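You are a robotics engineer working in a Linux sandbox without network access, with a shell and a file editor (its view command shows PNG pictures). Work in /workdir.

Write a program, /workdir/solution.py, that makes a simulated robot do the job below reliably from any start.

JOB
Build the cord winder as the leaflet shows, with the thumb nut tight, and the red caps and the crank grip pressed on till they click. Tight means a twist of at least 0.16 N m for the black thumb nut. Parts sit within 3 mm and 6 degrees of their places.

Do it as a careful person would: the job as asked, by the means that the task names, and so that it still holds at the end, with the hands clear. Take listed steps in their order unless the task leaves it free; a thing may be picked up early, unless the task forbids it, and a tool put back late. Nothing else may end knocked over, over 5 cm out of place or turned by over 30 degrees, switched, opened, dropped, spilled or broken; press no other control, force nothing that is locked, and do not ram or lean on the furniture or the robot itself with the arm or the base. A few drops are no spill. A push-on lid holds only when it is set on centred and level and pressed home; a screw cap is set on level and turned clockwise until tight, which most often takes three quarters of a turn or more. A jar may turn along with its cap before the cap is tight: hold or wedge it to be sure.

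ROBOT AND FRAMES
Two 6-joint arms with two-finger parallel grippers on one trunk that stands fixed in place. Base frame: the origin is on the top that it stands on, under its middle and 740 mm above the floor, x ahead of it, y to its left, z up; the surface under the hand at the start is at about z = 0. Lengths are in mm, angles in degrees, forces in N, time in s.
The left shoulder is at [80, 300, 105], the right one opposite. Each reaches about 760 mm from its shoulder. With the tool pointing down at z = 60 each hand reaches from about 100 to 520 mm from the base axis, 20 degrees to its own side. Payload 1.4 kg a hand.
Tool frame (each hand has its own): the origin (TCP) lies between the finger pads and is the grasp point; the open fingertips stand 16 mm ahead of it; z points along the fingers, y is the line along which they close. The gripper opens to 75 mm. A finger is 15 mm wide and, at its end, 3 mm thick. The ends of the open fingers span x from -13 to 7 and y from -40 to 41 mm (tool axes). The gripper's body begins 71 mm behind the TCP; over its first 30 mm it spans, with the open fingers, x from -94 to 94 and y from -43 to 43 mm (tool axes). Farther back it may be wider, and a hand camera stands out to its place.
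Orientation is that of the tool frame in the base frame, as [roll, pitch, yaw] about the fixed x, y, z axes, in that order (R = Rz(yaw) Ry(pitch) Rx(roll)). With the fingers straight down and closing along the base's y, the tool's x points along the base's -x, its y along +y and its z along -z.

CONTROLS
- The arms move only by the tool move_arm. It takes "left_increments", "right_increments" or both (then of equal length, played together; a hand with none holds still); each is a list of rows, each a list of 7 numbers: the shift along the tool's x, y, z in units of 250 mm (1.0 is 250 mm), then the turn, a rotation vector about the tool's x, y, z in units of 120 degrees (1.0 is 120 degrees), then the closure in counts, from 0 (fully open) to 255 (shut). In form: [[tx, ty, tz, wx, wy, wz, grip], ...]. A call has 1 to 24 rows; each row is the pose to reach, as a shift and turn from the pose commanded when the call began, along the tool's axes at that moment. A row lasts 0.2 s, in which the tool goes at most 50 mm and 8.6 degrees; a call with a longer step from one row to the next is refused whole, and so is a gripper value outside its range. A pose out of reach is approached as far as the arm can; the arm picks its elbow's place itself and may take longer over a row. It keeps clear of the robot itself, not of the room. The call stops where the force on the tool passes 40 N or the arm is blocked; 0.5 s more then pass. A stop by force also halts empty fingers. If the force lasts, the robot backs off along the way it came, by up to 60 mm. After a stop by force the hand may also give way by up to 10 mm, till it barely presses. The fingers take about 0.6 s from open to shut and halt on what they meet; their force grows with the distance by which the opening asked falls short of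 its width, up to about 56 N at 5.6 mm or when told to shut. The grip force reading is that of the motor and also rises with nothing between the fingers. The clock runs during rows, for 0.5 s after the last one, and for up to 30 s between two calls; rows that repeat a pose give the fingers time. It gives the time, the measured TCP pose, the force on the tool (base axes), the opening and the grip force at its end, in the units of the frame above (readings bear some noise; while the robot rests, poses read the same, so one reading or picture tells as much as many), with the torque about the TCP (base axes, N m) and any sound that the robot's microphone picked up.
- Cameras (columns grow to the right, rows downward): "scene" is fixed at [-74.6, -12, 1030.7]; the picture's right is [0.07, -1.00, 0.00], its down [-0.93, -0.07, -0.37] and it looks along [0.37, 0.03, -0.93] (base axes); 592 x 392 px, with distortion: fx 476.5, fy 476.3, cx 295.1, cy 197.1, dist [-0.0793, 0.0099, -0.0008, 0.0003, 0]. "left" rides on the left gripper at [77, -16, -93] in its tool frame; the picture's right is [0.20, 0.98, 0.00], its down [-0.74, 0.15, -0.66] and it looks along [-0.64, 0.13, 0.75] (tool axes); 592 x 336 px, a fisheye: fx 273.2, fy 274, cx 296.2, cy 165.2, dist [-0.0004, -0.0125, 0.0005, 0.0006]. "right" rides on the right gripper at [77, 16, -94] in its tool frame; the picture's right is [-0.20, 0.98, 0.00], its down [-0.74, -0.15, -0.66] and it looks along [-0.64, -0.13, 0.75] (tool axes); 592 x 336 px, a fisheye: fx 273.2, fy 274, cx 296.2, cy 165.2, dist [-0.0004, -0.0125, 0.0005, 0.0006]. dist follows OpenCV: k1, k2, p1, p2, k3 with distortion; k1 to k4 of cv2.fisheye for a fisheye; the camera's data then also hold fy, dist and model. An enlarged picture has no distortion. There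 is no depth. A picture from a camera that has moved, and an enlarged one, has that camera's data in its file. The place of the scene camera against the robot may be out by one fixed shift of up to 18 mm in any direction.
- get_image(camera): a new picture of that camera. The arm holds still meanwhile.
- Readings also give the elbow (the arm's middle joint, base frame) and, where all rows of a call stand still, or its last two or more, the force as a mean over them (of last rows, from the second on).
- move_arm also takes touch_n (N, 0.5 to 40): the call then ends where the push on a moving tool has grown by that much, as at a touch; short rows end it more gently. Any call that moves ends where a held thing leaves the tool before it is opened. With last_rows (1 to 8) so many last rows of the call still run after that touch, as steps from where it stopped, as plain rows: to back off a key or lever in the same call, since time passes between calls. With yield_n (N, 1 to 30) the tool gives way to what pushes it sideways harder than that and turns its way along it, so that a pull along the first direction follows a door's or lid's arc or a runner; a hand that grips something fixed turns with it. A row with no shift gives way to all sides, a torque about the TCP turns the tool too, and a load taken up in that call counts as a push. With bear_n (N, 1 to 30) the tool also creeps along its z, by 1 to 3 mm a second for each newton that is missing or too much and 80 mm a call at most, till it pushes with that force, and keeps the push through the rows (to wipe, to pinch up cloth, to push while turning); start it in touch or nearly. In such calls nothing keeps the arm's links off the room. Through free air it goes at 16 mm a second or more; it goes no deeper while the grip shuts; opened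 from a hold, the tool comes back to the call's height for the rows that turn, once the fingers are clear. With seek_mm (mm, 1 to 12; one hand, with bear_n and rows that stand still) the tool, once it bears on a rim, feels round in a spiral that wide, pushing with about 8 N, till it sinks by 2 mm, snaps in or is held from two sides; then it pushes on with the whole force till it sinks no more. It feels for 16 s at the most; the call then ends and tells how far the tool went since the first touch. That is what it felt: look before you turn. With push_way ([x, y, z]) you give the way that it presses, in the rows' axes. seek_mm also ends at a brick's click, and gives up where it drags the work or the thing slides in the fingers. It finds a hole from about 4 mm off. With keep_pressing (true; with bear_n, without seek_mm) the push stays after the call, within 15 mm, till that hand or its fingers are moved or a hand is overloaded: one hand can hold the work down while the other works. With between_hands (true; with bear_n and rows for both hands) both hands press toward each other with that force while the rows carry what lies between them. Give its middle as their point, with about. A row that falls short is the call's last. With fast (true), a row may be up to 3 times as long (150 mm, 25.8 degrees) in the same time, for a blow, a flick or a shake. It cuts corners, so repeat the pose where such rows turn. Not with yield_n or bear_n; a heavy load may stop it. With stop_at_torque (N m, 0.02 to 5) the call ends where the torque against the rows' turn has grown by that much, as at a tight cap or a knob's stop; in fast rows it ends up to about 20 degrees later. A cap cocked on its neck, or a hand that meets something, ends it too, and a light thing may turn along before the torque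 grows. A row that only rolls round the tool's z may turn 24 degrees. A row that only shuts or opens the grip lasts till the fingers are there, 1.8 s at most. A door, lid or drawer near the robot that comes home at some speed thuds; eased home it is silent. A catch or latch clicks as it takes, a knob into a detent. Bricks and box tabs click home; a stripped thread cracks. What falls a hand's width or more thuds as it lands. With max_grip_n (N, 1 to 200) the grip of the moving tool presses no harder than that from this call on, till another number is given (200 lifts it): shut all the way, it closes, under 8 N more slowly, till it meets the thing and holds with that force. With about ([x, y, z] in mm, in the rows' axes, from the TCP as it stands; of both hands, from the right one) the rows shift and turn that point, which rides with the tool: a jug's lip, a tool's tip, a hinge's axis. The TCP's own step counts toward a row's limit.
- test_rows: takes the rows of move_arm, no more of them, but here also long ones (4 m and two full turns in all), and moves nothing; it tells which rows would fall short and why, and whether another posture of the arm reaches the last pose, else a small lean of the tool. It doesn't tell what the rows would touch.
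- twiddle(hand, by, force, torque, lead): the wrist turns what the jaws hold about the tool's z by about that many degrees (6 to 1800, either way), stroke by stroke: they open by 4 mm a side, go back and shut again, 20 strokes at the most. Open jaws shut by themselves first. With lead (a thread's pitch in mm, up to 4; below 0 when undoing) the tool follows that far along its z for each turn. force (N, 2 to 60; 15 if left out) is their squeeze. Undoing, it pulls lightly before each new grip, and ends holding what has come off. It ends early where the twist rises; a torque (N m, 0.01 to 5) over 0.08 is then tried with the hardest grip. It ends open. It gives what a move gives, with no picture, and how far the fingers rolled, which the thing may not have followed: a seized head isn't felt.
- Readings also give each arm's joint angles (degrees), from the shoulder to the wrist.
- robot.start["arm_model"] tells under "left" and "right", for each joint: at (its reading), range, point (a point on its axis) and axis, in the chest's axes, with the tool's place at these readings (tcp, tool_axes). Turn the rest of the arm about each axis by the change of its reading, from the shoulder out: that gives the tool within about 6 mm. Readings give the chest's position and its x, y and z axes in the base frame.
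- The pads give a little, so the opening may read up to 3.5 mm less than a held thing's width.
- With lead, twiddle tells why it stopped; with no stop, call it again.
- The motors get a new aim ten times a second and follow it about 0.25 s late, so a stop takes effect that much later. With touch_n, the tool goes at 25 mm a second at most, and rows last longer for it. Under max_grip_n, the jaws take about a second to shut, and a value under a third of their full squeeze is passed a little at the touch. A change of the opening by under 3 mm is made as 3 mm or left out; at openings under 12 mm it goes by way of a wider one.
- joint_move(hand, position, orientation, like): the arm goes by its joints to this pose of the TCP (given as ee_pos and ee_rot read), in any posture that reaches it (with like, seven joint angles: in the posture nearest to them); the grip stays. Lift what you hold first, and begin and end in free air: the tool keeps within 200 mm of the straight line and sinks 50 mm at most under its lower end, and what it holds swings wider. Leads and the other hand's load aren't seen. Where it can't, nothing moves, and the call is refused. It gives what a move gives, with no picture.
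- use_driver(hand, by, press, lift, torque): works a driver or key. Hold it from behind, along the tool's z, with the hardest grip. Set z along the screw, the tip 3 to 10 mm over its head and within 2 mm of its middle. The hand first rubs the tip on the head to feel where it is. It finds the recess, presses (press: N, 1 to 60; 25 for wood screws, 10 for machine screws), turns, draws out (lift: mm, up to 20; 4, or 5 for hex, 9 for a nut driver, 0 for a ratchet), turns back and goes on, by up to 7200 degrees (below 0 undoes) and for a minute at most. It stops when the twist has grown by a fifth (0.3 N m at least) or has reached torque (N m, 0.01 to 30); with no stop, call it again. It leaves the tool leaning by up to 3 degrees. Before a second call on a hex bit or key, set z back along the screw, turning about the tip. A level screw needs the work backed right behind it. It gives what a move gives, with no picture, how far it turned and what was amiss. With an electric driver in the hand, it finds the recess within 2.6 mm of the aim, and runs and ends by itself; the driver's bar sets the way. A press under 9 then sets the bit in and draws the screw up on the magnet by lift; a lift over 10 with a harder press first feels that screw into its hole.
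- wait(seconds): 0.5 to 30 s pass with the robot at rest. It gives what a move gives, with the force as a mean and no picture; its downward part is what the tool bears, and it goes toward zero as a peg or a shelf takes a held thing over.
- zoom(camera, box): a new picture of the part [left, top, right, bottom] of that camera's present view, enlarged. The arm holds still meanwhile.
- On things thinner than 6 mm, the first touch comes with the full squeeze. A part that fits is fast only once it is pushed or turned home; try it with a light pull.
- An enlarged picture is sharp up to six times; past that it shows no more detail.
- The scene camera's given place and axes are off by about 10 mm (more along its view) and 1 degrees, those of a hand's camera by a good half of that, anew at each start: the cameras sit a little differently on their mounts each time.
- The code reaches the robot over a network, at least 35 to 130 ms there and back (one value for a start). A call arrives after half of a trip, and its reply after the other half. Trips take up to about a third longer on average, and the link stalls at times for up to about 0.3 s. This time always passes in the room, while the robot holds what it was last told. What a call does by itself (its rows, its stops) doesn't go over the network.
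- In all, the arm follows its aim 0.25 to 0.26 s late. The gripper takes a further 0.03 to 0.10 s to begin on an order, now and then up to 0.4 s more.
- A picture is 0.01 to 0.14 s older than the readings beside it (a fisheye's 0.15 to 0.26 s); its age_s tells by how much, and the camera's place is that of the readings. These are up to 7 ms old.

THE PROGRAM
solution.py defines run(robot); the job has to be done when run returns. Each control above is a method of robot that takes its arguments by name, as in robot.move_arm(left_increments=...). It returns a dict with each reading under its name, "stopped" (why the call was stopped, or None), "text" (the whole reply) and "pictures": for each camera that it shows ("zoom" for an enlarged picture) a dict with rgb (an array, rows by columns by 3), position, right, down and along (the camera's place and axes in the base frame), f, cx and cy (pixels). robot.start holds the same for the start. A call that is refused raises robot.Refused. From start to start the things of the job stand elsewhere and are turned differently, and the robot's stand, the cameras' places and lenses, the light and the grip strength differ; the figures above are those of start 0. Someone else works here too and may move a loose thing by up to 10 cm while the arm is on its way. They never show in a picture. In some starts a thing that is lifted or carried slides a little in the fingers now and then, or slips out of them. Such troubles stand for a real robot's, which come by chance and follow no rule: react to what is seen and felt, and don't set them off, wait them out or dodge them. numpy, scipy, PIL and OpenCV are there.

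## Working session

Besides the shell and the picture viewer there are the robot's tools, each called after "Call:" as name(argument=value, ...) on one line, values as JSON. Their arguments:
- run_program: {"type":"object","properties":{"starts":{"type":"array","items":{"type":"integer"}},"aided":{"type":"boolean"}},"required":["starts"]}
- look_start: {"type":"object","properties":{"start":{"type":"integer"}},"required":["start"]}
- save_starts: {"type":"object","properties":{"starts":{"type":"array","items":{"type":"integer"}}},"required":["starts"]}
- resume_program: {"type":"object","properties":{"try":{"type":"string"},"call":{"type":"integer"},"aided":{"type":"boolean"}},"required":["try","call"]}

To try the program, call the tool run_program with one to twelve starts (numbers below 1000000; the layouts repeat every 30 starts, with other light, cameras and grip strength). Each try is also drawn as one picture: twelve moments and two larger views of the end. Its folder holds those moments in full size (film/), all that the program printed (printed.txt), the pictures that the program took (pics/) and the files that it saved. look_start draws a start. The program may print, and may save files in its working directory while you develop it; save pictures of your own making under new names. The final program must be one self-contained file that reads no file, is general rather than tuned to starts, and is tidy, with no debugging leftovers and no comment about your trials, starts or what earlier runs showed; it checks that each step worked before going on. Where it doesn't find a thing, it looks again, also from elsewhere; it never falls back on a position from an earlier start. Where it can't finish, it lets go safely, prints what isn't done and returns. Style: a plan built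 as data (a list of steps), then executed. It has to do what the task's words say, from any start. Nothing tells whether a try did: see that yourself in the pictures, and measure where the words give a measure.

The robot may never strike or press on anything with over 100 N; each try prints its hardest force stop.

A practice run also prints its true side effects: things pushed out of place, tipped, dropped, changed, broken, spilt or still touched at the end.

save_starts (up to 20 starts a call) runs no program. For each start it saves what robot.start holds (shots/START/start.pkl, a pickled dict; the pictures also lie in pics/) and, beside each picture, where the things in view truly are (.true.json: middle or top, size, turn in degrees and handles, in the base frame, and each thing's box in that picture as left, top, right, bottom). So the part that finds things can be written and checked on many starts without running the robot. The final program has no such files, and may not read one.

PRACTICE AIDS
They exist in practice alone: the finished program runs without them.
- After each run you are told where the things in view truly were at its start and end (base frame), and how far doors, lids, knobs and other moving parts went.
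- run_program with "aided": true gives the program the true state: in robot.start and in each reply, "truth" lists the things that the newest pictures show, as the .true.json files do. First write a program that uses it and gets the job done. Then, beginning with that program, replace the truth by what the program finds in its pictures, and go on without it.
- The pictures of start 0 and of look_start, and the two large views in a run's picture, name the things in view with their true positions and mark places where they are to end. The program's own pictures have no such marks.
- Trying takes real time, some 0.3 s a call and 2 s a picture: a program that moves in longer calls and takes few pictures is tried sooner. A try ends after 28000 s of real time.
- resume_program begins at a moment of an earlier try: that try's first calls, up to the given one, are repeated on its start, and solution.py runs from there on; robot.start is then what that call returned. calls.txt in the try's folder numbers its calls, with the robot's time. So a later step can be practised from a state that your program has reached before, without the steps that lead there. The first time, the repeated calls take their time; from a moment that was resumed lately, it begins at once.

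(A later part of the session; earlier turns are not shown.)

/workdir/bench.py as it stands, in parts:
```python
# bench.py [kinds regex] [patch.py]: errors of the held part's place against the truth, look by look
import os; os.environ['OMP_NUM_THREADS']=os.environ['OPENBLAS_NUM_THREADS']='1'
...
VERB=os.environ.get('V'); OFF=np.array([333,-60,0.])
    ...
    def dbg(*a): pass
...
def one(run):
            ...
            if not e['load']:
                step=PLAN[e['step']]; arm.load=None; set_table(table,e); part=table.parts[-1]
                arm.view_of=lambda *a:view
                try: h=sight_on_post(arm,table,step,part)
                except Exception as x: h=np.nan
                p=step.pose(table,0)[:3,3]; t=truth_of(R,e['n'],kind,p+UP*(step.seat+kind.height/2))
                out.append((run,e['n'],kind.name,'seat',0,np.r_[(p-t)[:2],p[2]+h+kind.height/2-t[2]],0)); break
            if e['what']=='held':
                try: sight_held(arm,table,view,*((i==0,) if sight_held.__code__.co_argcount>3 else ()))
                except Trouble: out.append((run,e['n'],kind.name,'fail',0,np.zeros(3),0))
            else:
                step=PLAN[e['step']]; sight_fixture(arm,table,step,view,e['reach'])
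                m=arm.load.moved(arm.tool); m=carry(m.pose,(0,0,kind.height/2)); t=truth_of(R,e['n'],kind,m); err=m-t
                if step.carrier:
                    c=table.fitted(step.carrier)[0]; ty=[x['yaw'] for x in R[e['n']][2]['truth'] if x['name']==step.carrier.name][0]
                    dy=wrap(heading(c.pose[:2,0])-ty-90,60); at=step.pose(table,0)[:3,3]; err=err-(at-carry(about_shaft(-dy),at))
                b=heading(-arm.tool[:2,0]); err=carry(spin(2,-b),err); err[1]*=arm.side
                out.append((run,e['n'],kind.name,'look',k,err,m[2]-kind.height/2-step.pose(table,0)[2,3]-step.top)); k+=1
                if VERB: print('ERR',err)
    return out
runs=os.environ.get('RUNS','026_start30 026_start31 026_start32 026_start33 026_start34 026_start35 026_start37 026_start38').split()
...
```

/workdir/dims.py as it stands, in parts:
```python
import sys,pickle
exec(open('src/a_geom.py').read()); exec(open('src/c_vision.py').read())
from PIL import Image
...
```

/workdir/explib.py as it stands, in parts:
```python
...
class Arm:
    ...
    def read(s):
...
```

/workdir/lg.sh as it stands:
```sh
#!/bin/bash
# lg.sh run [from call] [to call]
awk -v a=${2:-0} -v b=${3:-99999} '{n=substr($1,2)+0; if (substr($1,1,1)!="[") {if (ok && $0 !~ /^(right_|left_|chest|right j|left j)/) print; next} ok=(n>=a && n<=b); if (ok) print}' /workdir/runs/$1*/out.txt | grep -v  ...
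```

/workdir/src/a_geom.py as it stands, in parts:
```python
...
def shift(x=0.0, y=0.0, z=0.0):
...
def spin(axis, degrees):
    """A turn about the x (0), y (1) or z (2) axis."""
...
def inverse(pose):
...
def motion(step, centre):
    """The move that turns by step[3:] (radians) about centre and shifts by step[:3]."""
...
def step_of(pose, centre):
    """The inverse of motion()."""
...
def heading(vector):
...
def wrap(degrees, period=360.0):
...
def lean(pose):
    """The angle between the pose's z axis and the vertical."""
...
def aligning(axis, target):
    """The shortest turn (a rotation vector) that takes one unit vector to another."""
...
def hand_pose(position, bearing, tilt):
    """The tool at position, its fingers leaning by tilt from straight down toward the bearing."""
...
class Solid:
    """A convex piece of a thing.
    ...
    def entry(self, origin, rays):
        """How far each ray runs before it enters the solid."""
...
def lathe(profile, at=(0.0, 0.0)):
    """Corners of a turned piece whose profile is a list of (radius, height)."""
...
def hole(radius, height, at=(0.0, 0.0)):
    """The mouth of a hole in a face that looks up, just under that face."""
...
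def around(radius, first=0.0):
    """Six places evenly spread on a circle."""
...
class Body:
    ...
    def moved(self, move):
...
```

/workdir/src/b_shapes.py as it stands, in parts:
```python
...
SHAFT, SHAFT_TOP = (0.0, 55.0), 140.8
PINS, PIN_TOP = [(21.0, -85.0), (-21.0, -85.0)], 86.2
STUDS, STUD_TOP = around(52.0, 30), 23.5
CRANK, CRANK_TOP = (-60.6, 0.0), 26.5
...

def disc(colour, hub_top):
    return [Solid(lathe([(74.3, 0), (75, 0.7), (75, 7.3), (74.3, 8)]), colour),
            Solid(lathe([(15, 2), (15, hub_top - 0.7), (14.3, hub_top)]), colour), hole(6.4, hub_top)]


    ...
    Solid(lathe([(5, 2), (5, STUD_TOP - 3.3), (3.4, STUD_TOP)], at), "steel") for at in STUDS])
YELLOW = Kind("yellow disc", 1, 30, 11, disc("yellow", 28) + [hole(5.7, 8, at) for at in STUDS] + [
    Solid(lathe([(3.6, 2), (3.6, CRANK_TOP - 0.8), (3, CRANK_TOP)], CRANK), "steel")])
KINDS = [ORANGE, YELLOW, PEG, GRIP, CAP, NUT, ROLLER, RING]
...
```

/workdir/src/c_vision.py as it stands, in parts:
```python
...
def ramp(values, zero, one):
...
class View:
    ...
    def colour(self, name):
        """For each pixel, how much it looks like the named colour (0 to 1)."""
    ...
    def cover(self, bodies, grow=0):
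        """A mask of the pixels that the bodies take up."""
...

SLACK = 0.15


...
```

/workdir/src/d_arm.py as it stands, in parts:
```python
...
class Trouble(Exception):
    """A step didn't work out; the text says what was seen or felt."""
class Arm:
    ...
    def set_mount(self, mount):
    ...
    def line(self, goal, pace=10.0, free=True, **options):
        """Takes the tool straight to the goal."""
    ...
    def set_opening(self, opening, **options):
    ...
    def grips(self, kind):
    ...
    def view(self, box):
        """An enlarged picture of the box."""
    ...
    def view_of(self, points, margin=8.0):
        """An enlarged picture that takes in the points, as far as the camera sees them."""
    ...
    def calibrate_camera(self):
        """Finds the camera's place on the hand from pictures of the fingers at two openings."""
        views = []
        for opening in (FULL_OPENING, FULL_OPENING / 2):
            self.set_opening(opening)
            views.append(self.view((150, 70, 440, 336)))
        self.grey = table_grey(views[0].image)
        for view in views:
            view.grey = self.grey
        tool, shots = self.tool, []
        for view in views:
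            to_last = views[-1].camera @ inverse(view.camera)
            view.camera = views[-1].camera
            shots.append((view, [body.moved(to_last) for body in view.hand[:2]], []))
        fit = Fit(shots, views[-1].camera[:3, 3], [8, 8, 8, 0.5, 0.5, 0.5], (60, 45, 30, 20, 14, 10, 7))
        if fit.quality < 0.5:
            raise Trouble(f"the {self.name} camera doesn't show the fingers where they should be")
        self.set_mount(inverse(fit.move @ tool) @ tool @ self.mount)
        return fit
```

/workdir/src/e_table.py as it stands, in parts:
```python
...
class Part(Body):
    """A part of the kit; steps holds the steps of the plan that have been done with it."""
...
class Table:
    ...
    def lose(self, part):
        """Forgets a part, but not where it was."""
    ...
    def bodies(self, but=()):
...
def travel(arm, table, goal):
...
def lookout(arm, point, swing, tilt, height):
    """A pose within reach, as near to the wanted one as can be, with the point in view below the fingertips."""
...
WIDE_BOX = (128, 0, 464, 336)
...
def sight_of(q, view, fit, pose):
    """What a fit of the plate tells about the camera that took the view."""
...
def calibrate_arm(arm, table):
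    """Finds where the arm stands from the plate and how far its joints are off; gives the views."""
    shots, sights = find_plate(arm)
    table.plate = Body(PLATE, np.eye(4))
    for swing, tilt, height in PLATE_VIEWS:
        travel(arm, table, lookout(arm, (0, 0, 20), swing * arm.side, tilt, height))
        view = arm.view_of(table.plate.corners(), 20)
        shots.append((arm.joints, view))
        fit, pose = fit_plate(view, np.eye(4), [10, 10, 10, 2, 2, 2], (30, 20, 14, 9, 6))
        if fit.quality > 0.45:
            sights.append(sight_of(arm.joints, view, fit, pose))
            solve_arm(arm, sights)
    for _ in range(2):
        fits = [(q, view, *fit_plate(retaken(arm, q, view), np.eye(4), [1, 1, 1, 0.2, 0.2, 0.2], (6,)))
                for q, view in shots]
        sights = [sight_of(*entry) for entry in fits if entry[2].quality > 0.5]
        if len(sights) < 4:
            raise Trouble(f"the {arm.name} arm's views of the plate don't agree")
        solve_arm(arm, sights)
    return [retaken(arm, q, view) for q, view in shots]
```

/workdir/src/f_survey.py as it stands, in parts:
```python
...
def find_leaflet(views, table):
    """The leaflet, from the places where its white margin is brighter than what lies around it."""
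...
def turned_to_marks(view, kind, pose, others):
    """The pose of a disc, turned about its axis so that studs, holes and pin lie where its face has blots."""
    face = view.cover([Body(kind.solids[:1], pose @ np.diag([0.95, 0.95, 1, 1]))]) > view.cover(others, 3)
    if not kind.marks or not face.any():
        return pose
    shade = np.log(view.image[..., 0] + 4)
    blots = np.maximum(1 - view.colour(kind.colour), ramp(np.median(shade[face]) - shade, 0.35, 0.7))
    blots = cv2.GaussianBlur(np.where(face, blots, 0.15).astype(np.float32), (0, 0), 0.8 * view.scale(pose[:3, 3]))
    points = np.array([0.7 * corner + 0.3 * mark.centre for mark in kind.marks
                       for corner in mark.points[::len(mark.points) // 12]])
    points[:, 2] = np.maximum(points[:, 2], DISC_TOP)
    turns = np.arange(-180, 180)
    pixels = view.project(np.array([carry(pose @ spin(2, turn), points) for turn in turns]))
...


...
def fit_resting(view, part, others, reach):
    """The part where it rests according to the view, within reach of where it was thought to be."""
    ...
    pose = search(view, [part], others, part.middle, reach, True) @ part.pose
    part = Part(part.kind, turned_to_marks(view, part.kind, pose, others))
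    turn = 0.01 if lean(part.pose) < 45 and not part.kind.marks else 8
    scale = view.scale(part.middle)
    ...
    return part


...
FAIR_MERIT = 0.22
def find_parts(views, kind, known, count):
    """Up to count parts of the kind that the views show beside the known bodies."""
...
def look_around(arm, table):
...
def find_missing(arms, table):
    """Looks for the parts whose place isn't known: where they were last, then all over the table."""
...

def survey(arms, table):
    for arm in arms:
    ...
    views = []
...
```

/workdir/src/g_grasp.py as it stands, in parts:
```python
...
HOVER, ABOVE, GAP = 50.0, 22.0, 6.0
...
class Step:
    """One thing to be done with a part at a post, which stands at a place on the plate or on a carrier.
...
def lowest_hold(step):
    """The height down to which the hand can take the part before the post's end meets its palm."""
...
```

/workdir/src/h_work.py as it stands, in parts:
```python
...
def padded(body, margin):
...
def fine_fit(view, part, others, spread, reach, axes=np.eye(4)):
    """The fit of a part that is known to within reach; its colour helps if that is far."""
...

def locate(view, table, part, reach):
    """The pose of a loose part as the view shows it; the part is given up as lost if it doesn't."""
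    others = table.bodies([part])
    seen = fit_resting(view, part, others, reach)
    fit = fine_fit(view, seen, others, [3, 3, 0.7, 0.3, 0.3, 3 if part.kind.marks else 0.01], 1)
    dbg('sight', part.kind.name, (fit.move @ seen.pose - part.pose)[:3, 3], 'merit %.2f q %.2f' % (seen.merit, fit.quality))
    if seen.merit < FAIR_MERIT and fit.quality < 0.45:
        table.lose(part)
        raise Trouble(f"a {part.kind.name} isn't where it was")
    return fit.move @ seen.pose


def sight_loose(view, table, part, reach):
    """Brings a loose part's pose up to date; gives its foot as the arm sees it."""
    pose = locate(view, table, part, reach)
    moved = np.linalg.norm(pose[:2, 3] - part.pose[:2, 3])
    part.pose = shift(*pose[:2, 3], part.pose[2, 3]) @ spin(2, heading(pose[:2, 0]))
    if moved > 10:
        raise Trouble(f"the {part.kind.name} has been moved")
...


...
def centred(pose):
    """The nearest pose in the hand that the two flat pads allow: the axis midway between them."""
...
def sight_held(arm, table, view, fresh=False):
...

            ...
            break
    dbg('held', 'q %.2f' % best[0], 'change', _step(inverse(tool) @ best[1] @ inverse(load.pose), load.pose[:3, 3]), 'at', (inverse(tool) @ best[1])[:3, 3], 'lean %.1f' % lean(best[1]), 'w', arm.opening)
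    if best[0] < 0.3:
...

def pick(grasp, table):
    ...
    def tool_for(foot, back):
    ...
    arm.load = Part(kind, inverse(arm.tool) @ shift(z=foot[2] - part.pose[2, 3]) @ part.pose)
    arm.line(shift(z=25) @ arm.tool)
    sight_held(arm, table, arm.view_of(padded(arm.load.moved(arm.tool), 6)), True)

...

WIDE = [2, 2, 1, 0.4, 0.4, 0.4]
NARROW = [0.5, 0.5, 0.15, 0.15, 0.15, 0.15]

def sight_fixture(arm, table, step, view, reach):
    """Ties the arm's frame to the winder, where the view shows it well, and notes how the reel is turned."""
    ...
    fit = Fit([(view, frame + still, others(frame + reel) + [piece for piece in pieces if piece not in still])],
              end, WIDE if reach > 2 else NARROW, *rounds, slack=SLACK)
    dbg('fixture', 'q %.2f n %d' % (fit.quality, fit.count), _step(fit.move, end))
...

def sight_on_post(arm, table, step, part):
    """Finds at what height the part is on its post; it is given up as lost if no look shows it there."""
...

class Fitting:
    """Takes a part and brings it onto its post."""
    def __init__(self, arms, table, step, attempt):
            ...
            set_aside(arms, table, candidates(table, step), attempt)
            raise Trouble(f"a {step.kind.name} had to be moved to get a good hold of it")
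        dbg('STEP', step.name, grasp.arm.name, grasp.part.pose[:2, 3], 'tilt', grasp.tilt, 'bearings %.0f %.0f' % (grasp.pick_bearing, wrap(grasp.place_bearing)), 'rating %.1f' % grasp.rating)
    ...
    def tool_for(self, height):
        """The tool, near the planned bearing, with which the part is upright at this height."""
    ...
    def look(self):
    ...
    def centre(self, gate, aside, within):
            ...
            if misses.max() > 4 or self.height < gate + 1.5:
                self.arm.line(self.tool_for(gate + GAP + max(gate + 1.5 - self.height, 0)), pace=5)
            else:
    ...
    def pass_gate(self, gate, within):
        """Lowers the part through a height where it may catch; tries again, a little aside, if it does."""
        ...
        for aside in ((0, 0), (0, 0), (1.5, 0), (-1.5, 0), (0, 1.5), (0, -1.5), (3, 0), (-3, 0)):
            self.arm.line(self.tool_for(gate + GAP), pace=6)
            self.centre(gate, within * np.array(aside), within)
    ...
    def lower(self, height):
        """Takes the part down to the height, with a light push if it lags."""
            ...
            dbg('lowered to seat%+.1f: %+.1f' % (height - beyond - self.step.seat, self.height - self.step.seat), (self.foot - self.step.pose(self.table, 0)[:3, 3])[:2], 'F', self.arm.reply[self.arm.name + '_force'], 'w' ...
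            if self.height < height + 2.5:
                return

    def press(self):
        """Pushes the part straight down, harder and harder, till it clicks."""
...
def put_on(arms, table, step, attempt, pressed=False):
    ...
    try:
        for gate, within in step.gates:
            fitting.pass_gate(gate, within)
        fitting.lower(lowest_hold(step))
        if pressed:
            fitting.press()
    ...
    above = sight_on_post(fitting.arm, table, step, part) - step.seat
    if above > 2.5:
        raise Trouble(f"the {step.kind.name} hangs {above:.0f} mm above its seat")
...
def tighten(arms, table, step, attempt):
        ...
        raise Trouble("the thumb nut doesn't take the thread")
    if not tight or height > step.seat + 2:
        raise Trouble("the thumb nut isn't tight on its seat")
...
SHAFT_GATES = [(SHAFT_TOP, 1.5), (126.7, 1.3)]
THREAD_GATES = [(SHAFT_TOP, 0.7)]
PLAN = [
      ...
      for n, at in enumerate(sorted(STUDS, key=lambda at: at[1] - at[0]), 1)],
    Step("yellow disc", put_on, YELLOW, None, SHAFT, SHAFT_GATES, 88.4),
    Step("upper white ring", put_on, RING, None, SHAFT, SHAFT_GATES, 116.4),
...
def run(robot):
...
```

```bash
cd /workdir && python3 - <<'E'
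s=open('src/f_survey.py').read()
s=s.replace('''    face = view.cover([Body(kind.solids[:1], pose @ np.diag([0.95, 0.95, 1, 1]))]) > view.cover(others, 3)
    if not kind.marks or not face.any():
        return pose
    shade = np.log(view.image[..., 0] + 4)
    blots = np.maximum(1 - view.colour(kind.colour), ramp(np.median(shade[face]) - shade, 0.35, 0.7))
''','''    face = view.cover([Body(kind.solids[:1], pose @ np.diag([0.95, 0.95, 1, 1]))]) > view.cover(others, 3)
    if not face.any():
        return pose
    shade = np.log(view.image[..., 0] + 4)
    blots = np.maximum(1 - view.colour(kind.colour), ramp(np.median(shade[face]) - shade, 0.35, 0.7))
''')
s=s.replace('''    part = Part(part.kind, turned_to_marks(view, part.kind, pose, others))
''','''    part = Part(part.kind, turned_to_marks(view, part.kind, pose, others) if part.kind.marks else pose)
''')
s=s.replace("turn = 0.01 if lean(part.pose) < 45 and not part.kind.marks else 8","turn = 0.01 if lean(part.pose) < 45 and not part.kind.marks else 3")
open('src/f_survey.py','w').write(s)
s=open('src/b_shapes.py').read()
s=s.replace('''def disc(colour, hub_top):
    return [Solid(lathe([(74.3, 0), (75, 0.7), (75, 7.3), (74.3, 8)]), colour),''','''def disc(colour, hub_top):
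    return [Solid(lathe([(74.3, 0), (75, 0.7), (75, DISC_TOP - 0.7), (74.3, DISC_TOP)]), colour),''')
s=s.replace("STUDS, STUD_TOP = around(52.0, 30), 23.5","DISC_TOP = 8.0\nSTUDS, STUD_TOP = around(52.0, 30), 23.5")
s=s.replace("[hole(5.7, 8, at) for at in STUDS]","[hole(5.7, DISC_TOP, at) for at in STUDS]")
open('src/b_shapes.py','w').write(s)
s=open('src/h_work.py').read()
a=s.index('FRESH = '); b=s.index("    dbg('held', 'q")
s=s[:a]+'''# How far a held part may be from where it is thought to be, along and about axes of which y crosses
# the pads and z is the part's own: in a fresh hold, at a later look, and after a slide.
FRESH_HOLD = [0.8, 0.2, 1.2, 0.2, 0.5, 1]
SAME_HOLD = [0.05, 0.05, 1, 0.03, 0.03, 1]
SLID_HOLD = [4, 0.3, 6, 0.4, 10, 1]


def sight_held(arm, table, view, spread=SAME_HOLD):
    """Brings the pose of the part in the hand up to date."""
    load, tool, others = arm.load, arm.tool, table.bodies()
    if not arm.grips(load.kind):
        raise Trouble(f"the {load.kind.name} is no longer in the {arm.name} hand")
    start = tool @ (centred(load.pose) if spread is FRESH_HOLD else load.pose)
    axes = motion(np.r_[0, 0, 0, aligning(-tool[:3, 2], start[:3, 2])], np.zeros(3)) @ tool
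    guesses = [(start, spread, reach) for reach in (0.5, 1.5, 3)]
    guesses += [(tool @ centred(inverse(tool) @ shift(z=-drop) @ start), SLID_HOLD, 4) for drop in (0, 4, 8, 13)]
    best = -1.0, start
    for pose, doubt, reach in guesses:
        part = Part(load.kind, turned_to_marks(view, load.kind, pose, view.hand) if load.kind.marks else pose)
        fit = fine_fit(view, part, others, doubt, reach, axes)
        if fit.quality > best[0] + (0.15 if doubt is SLID_HOLD else 0.03):
            best = fit.quality, fit.move @ part.pose
            dbg('   slid?', 'q %.2f' % fit.quality) if doubt is SLID_HOLD else None
        if best[0] > 0.7:
            break
'''+s[b:]
s=s.replace("arm.view_of(padded(arm.load.moved(arm.tool), 6)), True)","arm.view_of(padded(arm.load.moved(arm.tool), 6)), FRESH_HOLD)")
open('src/h_work.py','w').write(s)
s=open('bench.py').read()
s=s.replace("*((i==0,) if sight_held.__code__.co_argcount>3 else ())","FRESH_HOLD if i==0 else SAME_HOLD")
s=s.replace("""                if VERB: print('ERR',err)""","""                if VERB: print('ERR',err)
                if kind.marks: print(run[-2:],e['n'],kind.name,'yaw err %.1f'%wrap(heading((arm.tool@arm.load.pose)[:2,0])-[x['yaw'] for x in R[e['n']][2]['truth'] if x['name']==kind.name][0]-90,360 if kind is YELLOW else 60)) if os.environ.get('YAW') else None""")
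open('bench.py','w').write(s)
E
YAW=1 python3 bench.py disc | awk '/yaw err/{a[$1" "$3]=a[$1" "$3]" "$NF; next}{print}END{for(k in a)print k,a[k]}' | sort
```

```text
30 orange  -0.1 0.1 -0.1 0.1 0.1
30 yellow  0.1 0.3 -0.1 0.3 -0.1 -0.4 0.1 -0.8
31 orange  0.0 -0.1 0.0 0.1 0.1
31 yellow  0.3 0.6 0.4
32 orange  -0.0 0.0 0.2 0.2 -0.1
32 yellow  0.0 0.6 0.4
33 orange  0.1 0.0 0.0 -0.1 0.1
33 yellow  -0.0 -0.4 0.3 0.4 -0.2
34 orange  0.3 0.0 -0.1
34 yellow  0.5 -0.0 -0.2 -0.3 -0.3
35 orange  0.1 0.1 0.1 0.1 0.1 0.1 0.1
35 yellow  -0.2 0.0 -0.1 -0.1 -0.4 0.6
37 orange  -0.4 -0.2 -0.3
37 yellow  -0.0 -0.3 0.4 0.5 0.2 0.3
38 orange  -0.5 -0.2 -0.2 0.1
38 yellow  0.0 -0.2 -0.1 -0.1 -0.0 -0.1
fails [] time 12
orange disc      fine n= 22 mean [-0.1 -0.3  1.5] sd [1.  0.6 0.5] worst [-0.6 -1.8  2.5] 30 194
orange disc      late n=  7 mean [-0.1 -0.3  1.5] sd [0.8 0.6 0.3] worst [1.8 0.7 0.9] 32 260
orange disc      seat n=  8 mean [-0.1  0.   1.2] sd [0.3 0.  0.5] worst [-1.   0.   1.8] 35 225
orange disc      wide n=  8 mean [ 0.2 -0.8  1.2] sd [1.  0.7 0.3] worst [-0.1 -1.8  1.6] 30 192
yellow disc      fine n= 25 mean [-0.1 -0.6  1.3] sd [1.2 1.  0.5] worst [ 1.2 -2.9  1.2] 31 389
yellow disc      late n=  8 mean [-0.5 -0.6  1.3] sd [0.7 0.9 0.4] worst [-0.3 -2.1  1.6] 37 396
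yellow disc      seat n=  9 mean [0.  0.  0.5] sd [0.  0.  0.5] worst [0.  0.  1.3] 32 435
yellow disc      wide n=  9 mean [-0.3 -1.4  1. ] sd [0.9 1.2 0.3] worst [ 1.  -3.6  0.7] 31 387
```

```bash
cd /workdir && ./lg.sh 026_start33 155 185; K=2 python3 ms.py 450 3 026_start33:160,162,166; for r in 30 31 32 34 35; do grep -h "lowered\|STEP" runs/026_start$r/out.txt | awk '/STEP/{if(n)print n,l; n=$4" "$5" "$6; l=""} /lowered/{l=l" "$6}END{print n,l}' | tr '\n' ';' ; echo; done
```

```text
[157 196] fixture q 0.68 n 649 [ 0.25 -0.32  0.44] [ 0.14  0.04 -0.08]
[157 196] SEATED red cap 2 q 0.84 +0.4
[157 196] state 4 saved at call 157
[157 196] STEP lower white ring right [125.98  23.9 ] tilt 20 bearings 34 47 rating 0.0
[160 200] sight white ring [-0.37  1.33  1.45] merit 0.38 q 0.77
[160 200] sight green crank grip [2.53 3.32 1.14] merit 0.47 q 0.82
[160 200] sight black thumb nut [0.21 1.08 1.78] merit 0.59 q 0.85
[162 202] sight white ring [14.63  7.98 -2.95] merit 0.03 q 0.15
[162 202] TROUBLE a white ring isn't where it was 
[162 202] state 4 saved at call 162
[165 205] STEP lower white ring right [127.09  25.26] tilt 27 bearings 24 67 rating -0.4
[168 209] sight white ring [ 0.37 -1.52  2.08] merit 0.27 q 0.72
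[168 209] sight green crank grip [3.82 0.76 2.18] merit 0.46 q 0.82
[168 209] sight black thumb nut [ 1.36 -0.59  1.88] merit 0.49 q 0.72
[168 209] sight white ring [ 2.2  -1.59  2.29] merit 0.27 q 0.64
[170 211] sight white ring [-0.09 -0.14  2.35] merit 0.16 q 0.67
[174 216] closed 28.9 [0.34 0.62 0.29]
[176 218] held q 0.57 (13, 4) change [ 1.8   0.77 -2.42] [-0.14  0.98  0.05] at [ 6.44  0.32 16.3 ] lean 1.3 w 28.9
[178 222] held q 0.84 (0, 0.5) change [-0.43 -0.25  0.91] [ 0.03 -0.25 -0.  ] at [ 6.    0.08 17.21] lean 0.2 w 28.9
[178 222] fixture q 0.75 n 184 [-2.48  1.17  0.88] [ 0.18 -0.    0.19]
[180 223] held q 0.64 (13, 4) change [ 0.29  0.15 -0.64] [-0.33  0.07  0.18] at [ 6.3   0.22 16.57] lean 0.6 w 28.9
[180 223] fixture q 0.85 n 306 [ 0.09 -0.17  0.53] [ 0.03  0.03 -0.05]
[180 223] miss [-0.06 -0.85] gap 6.1
[181 226] PLUNGE lower white ring 140.8 [ 0.68  0.14 -7.59] F [-0.6, -1.3, 0.4] 
[183 227] held q 0.60 (0, 0.5) change [ 0.19 -0.03 -0.4 ] [ 0.48  0.08 -0.22] at [ 6.49  0.2  16.18] lean 1.0 w 28.9
[183 227] fixture q 0.89 n 288 [-0.4   0.21 -0.58] [ 0.14 -0.08 -0.03]
[183 227] miss [-0.65 -1.03] gap 3.4
[184 229] PLUNGE lower white ring 126.7 [ 1.14 -0.27  1.7 ] F [-1.0, -1.4, 2.7] BLOCKED
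[185 231] PLUNGE lower white ring 126.7 [ 1.52 -0.53  1.41] F [-2.9, -2.9, 4.0] BLOCKED
grey roller 1  -0.4;grey roller 2  +0.8;red cap 1  +1.2;red cap 2  +1.8;lower white ring  +51.6;orange disc left  +29.2;blue peg 1  -0.3;blue peg 2  -0.5;blue peg 3  -1.4;blue peg 4  -0.2;blue peg 5  -0.4;blue peg 6  +0.5;yellow disc right  +12.4 +11.6 +11.2;yellow disc left  +2.1;upper white ring  +2.8 +2.2;thumb nut on  -0.1;green crank grip  +0.5;
grey roller 1  -0.1;grey roller 2  +0.2;red cap 1  +1.0;red cap 2  +1.5;lower white ring  +52.5;orange disc left  +30.8;blue peg 1  -1.3;blue peg 2  -0.3;blue peg 3  -0.6;blue peg 4  -0.1;blue peg 5  -0.6;blue peg 6  -0.4;yellow disc right ;yellow disc right  +0.7;upper white ring  +3.4 +3.0 +2.9;thumb nut on  +0.0;thumb nut on  -0.1;green crank grip  +0.7;
grey roller 1  +0.0;grey roller 2  +0.2;red cap 1  +1.5;red cap 2  +1.5;lower white ring  +50.3;lower white ring  +52.1;orange disc left  +30.6;blue peg 1  -0.4;blue peg 2  +0.5;blue peg 3  -0.3;blue peg 4  -0.1;blue peg 5  -0.4;blue peg 6  +0.5;yellow disc right  +1.0;upper white ring  +2.7 +2.3;thumb nut on  -0.3;green crank grip  +0.4;
grey roller 1  +0.1;grey roller 2  -0.1;red cap 1  +0.9;red cap 2  +0.8;lower white ring ;lower white ring  +49.9;orange disc left  +28.2;blue peg 1  -0.7;blue peg 2  -0.8;blue peg 3  -1.1;blue peg 4  -0.6;blue peg 4  +0.3;blue peg 5  -0.5;blue peg 6  +0.3;yellow disc right  +0.3;upper white ring  +1.5;thumb nut on  +0.0;green crank grip  +0.8;
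grey roller 1  +0.0;grey roller 2  +0.2;red cap 1  +0.7;red cap 2  +1.6;lower white ring  +51.4;orange disc left  +27.9;blue peg 1  -0.1;blue peg 2  +0.5;blue peg 3  -1.0;blue peg 4  -0.1;blue peg 5  -0.5;blue peg 6  +0.0;yellow disc right  -0.1;upper white ring  +2.9 +2.4;thumb nut on  -0.2;green crank grip  +0.1;Traceback (most recent call last):
  File "/workdir/ms.py", line 12, in <module>
    im=list(decode(R[n-n0][2])['pictures'].values())[0]['rgb'].copy()
       ~~~~~~~~~~~~~~~~~~~~~~~~~~~~~~~~~~~~~~~~~~~~~^^^
IndexError: list index out of range
```

View /workdir/tmp/a.png

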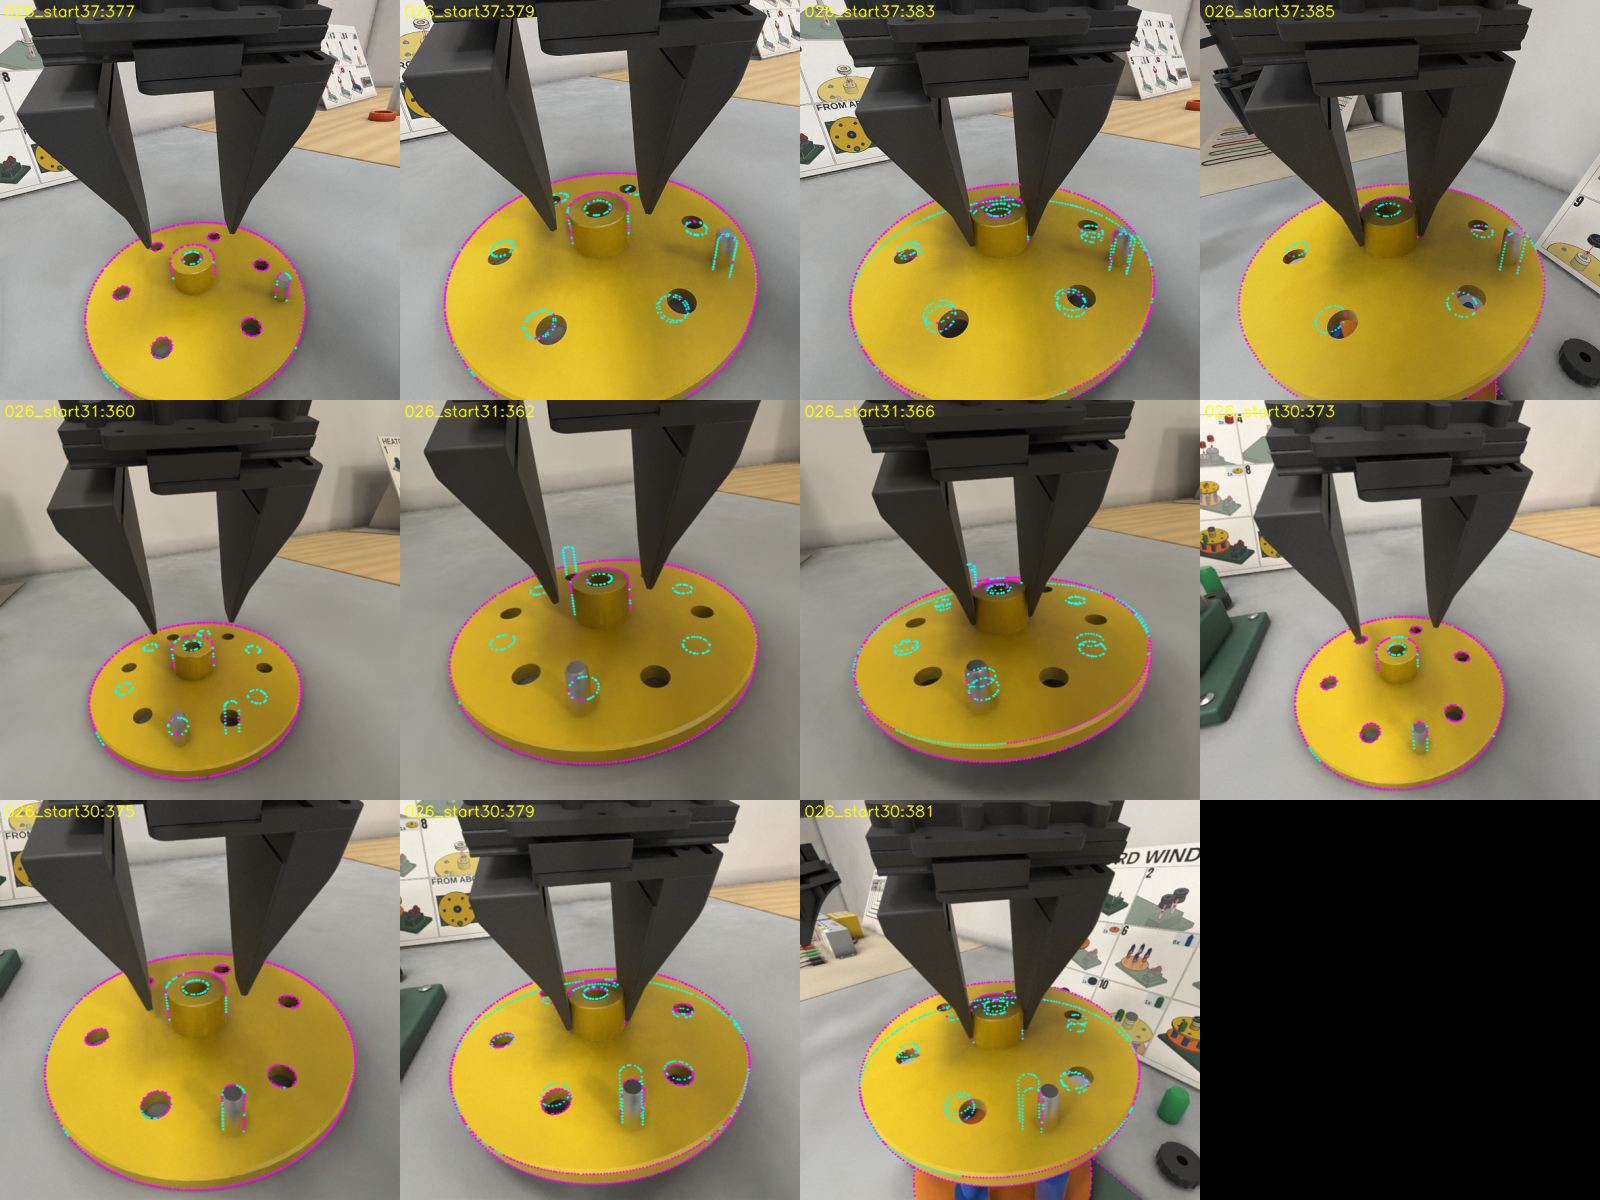

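```bash
cd /workdir && K=2 python3 ms.py 400 3 026_start33:160,162,170
```

```text
(no output)
```

View /workdir/tmp/a.png

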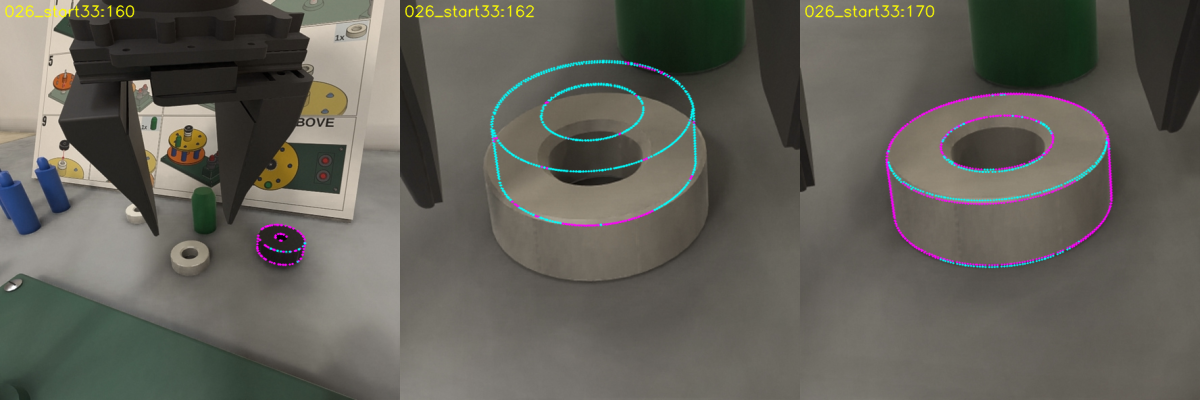

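```bash
cd /workdir && python3 - <<'E'
s=open('src/h_work.py').read()
def rep(old,new,cnt=1):
    global s
    assert s.count(old)>=1,old
    s=s.replace(old,new)
a=s.index('def locate'); b=s.index('def sight_loose')
s=s[:a]+'''def locate(view, table, part, reach):
    """The pose of a loose part as the view shows it; the part is given up as lost if it doesn't."""
    others = table.bodies([part])
    found = fit_resting(view, part, others, reach)
    spread = [3, 3, 0.7, 0.3, 0.3, 3 if part.kind.marks else 0.01]
    fit, guess = fine_fit(view, found, others, spread, 1), found
    if fit.quality < 0.6:
        unmoved = fine_fit(view, part, others, spread, 3)
        if unmoved.quality > max(fit.quality + 0.1, 0.45):
            fit, guess = unmoved, part
    dbg('sight', part.kind.name, (fit.move @ guess.pose - part.pose)[:3, 3], 'merit %.2f q %.2f' % (found.merit, fit.quality), 'unmoved' * (guess is part))
    if found.merit < FAIR_MERIT and fit.quality < 0.45:
        table.lose(part)
        raise Trouble(f"the {part.kind.name} isn't where it was")
    return fit.move @ guess.pose


'''+s[b:]
rep("    arm.line(shift(z=25) @ arm.tool)\n    sight_held","    arm.line(shift(z=25) @ arm.tool, free=False)\n    sight_held")
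rep('raise Trouble(f"a {step.kind.name} had to be moved','raise Trouble(f"the {step.kind.name} had to be moved')
a=s.index('WIDE = ['); b=s.index('def sight_fixture')
s=s[:a]+'''# How far the winder may be from where the arm takes it to be: at a first look and at a later one.
FIRST_LOOK = [2, 2, 1, 0.4, 0.4, 0.4]
LATER_LOOK = [0.5, 0.5, 0.15, 0.15, 0.15, 0.15]
SEATED = 2.5


'''+s[b:]
rep("WIDE if reach > 2 else NARROW","FIRST_LOOK if reach > 2 else LATER_LOOK")
a=s.index('def sight_on_post'); b=s.index('class Fitting')
s=s[:a]+'''def height_on_post(view, table, step, part):
    """The height at which the view shows the part on its post; None if it doesn't."""
    on_post = inverse(step.pose(table, 0)) @ part.pose
    best = 0.35, None
    for height in [on_post[2, 3], *np.arange(step.seat, step.top + 2, 4)]:
        guess = Part(part.kind, step.pose(table, height) @ spin(2, heading(on_post[:2, 0])))
        fit = fine_fit(view, guess, table.bodies([part]), [0.5, 0.5, 3, 1, 1, 2], 2.5)
        if fit.quality > best[0] + 0.03:
            best = fit.quality, height + step_of(fit.move, guess.middle)[2]
        if best[0] > 0.65:
            break
    dbg('SEATED', step.name, 'q %.2f' % best[0], None if best[1] is None else '%+.1f' % (best[1] - step.seat))
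    return best[1]


def sight_on_post(arm, table, step, part):
    """Finds at what height the part is on its post, looking again from elsewhere unless it is as low as
    expected. It is given up as lost if no look shows it there."""
    expected, heights = part.pose[2, 3] - step.pose(table, 0)[2, 3], []
    for swing in (None, 25, -25):
        if swing:
            travel(arm, table, lookout(arm, part.middle, swing, 25, 215))
        on_post = inverse(step.pose(table, 0)) @ part.pose
        view = arm.view(WIDE_BOX) if swing else arm.view_of(padded(part, 25))
        sight_fixture(arm, table, step, view, 3 if swing else 2)
        part.pose = step.pose(table, 0) @ on_post
        height = height_on_post(view, table, step, part)
        if height is not None:
            heights.append(height)
            part.pose = shift(z=height - on_post[2, 3]) @ part.pose
            if height < expected + SEATED:
                return height
    if not heights:
        table.lose(part)
        raise Trouble(f"the {part.kind.name} isn't on its post")
    return heights[-1]


'''+s[b:]
rep('''            if self.height < height + 2.5:
                return

''','''            if self.height < height + SEATED:
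                return True
        return False

    def thread_on(self):
        """Takes the part through its gates and as far down as it goes."""
        for gate, within in self.step.gates:
            self.pass_gate(gate, within)
        if not self.lower(lowest_hold(self.step)):
            self.look()
            if self.height > self.step.top - 3:
                raise Trouble(f"the {self.step.kind.name} sits on the end of its post")

''')
rep('''        for gate, within in step.gates:
            fitting.pass_gate(gate, within)
        fitting.lower(lowest_hold(step))
''','''        fitting.thread_on()
''')
rep("    if above > 2.5:","    if above > SEATED:")
rep("if not tight or height > step.seat + 2:","if not tight or height > step.seat + SEATED:")
rep('Step("yellow disc", put_on, YELLOW, None, SHAFT, SHAFT_GATES, 88.4)','Step("yellow disc", put_on, YELLOW, None, SHAFT, SHAFT_GATES + PEG_GATES, 88.4)')
rep("THREAD_GATES = [","PEG_GATES = [(100.4, 3.0)]\nTHREAD_GATES = [")
rep("self.arm.line(self.tool_for(gate + GAP), pace=6)","self.arm.line(self.tool_for(gate + GAP), pace=6, free=gate == self.step.top)")
rep("self.arm.line(self.tool_for(gate + GAP + max(gate + 1.5 - self.height, 0)), pace=5)","self.arm.line(self.tool_for(gate + GAP + max(gate + 1.5 - self.height, 0)), pace=5, free=False)")
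open('src/h_work.py','w').write(s)

s=open('src/c_vision.py').read()
rep("SLACK = 0.15\n","# How much larger or smaller than its model a solid may look at close range.\nSLACK = 0.15\n")
open('src/c_vision.py','w').write(s)

s=open('src/f_survey.py').read()
a=s.index('def survey')
s=s[:a]+'''# Poses (for the left arm) in which a camera is calibrated on the fingers: the place, the bearing and the tilt.
FINGER_POSES = [((300, 380, 150), 25, 8), ((240, 420, 170), 45, 5), ((330, 300, 190), 0, 15)]


def calibrate_camera(arm, table):
    for (x, y, z), bearing, tilt in FINGER_POSES:
        travel(arm, table, hand_pose((x, y * arm.side, z), bearing * arm.side, tilt))
        if arm.calibrate_camera():
            return
    raise Trouble(f"the {arm.name} camera doesn't show the fingers where they should be")


def survey(arms, table):
    views = []
    for arm in arms:
        calibrate_camera(arm, table)
    for arm in arms:
        arm.set_opening(0)
        views += calibrate_arm(arm, table) + look_around(arm, table)
        dbg(arm.name, arm.calibration)
    table.leaflet = find_leaflet(views, table)
    for kind in KINDS:
        table.parts += find_parts(views, kind, table.bodies(), kind.count)
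    find_missing(arms, table)
'''
open('src/f_survey.py','w').write(s)
s=open('src/d_arm.py').read()
rep('''        """Finds the camera's place on the hand from pictures of the fingers at two openings."""''','''        """Finds the camera's place on the hand from pictures of the fingers; tells whether it has."""''')
rep('''        if fit.quality < 0.5:
            raise Trouble(f"the {self.name} camera doesn't show the fingers where they should be")
        self.set_mount(inverse(fit.move @ tool) @ tool @ self.mount)
        return fit
''','''        dbg('camera', self.name, 'q %.2f' % fit.quality)
        if fit.quality > 0.5:
            self.set_mount(inverse(fit.move @ tool) @ tool @ self.mount)
        return fit.quality > 0.5
''')
open('src/d_arm.py','w').write(s)
s=open('src/e_table.py').read()
rep('''        sights = [sight_of(*entry) for entry in fits if entry[2].quality > 0.5]
''','''        sights = [sight_of(*entry) for entry in fits if entry[2].quality > 0.5]
        dbg('plate q', np.array([entry[2].quality for entry in fits]))
''')
open('src/e_table.py','w').write(s)
E
./build.sh && python3 bench.py 'peg|ring|nut'
```

```text
blue peg         wide n= 49 mean [1.1 0.1 0. ] sd [0.7 0.3 0.6] worst [-1.3 -0.3  2. ] 34 371
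blue peg         fine n=112 mean [ 0.9  0.1 -0.1] sd [0.6 0.5 0.5] worst [-0.7 -2.5  0.6] 35 241
blue peg         late n= 46 mean [ 0.9  0.  -0. ] sd [0.6 0.5 0.4] worst [ 0.7 -2.2  0.2] 38 237
blue peg         seat n= 49 mean [ 0.2 -0.2  0.3] sd [0.6 0.8 0.4] worst [-2.7 -4.6  nan] 34 383
black thumb nut  wide n=  9 mean [ 0.6 -0.1  0.3] sd [0.7 0.4 0.5] worst [ 1.6 -0.1  1.4] 35 455
black thumb nut  fine n= 19 mean [ 0.5 -0.1  0.2] sd [0.6 0.4 0.5] worst [ 1.4  0.5 -0.3] 38 431
black thumb nut  late n=  3 mean [ 1.  -0.2  0.2] sd [0.3 0.1 0.1] worst [ 1.2 -0.2  0.4] 31 477
black thumb nut  seat n=  9 mean [0.  0.  0.3] sd [0.  0.  0.4] worst [0.  0.  0.9] 38 439
white ring       wide n= 18 mean [-0.4  0.1  1.4] sd [0.4 0.4 0.7] worst [-0.9 -0.7  3.2] 30 435
white ring       fine n= 49 mean [-0.8 -0.1  1.4] sd [0.6 0.3 0.6] worst [-2.6 -0.5  2.6] 30 440
white ring       late n= 76 mean [-1.  -0.1  1.6] sd [0.8 0.3 0.7] worst [-3.7 -0.5  1.2] 33 197
white ring       seat n= 17 mean [0.  0.1 0.8] sd [0.  0.2 0.9] worst [ 0.  0. nan] 34 328
fails [] time 132
```

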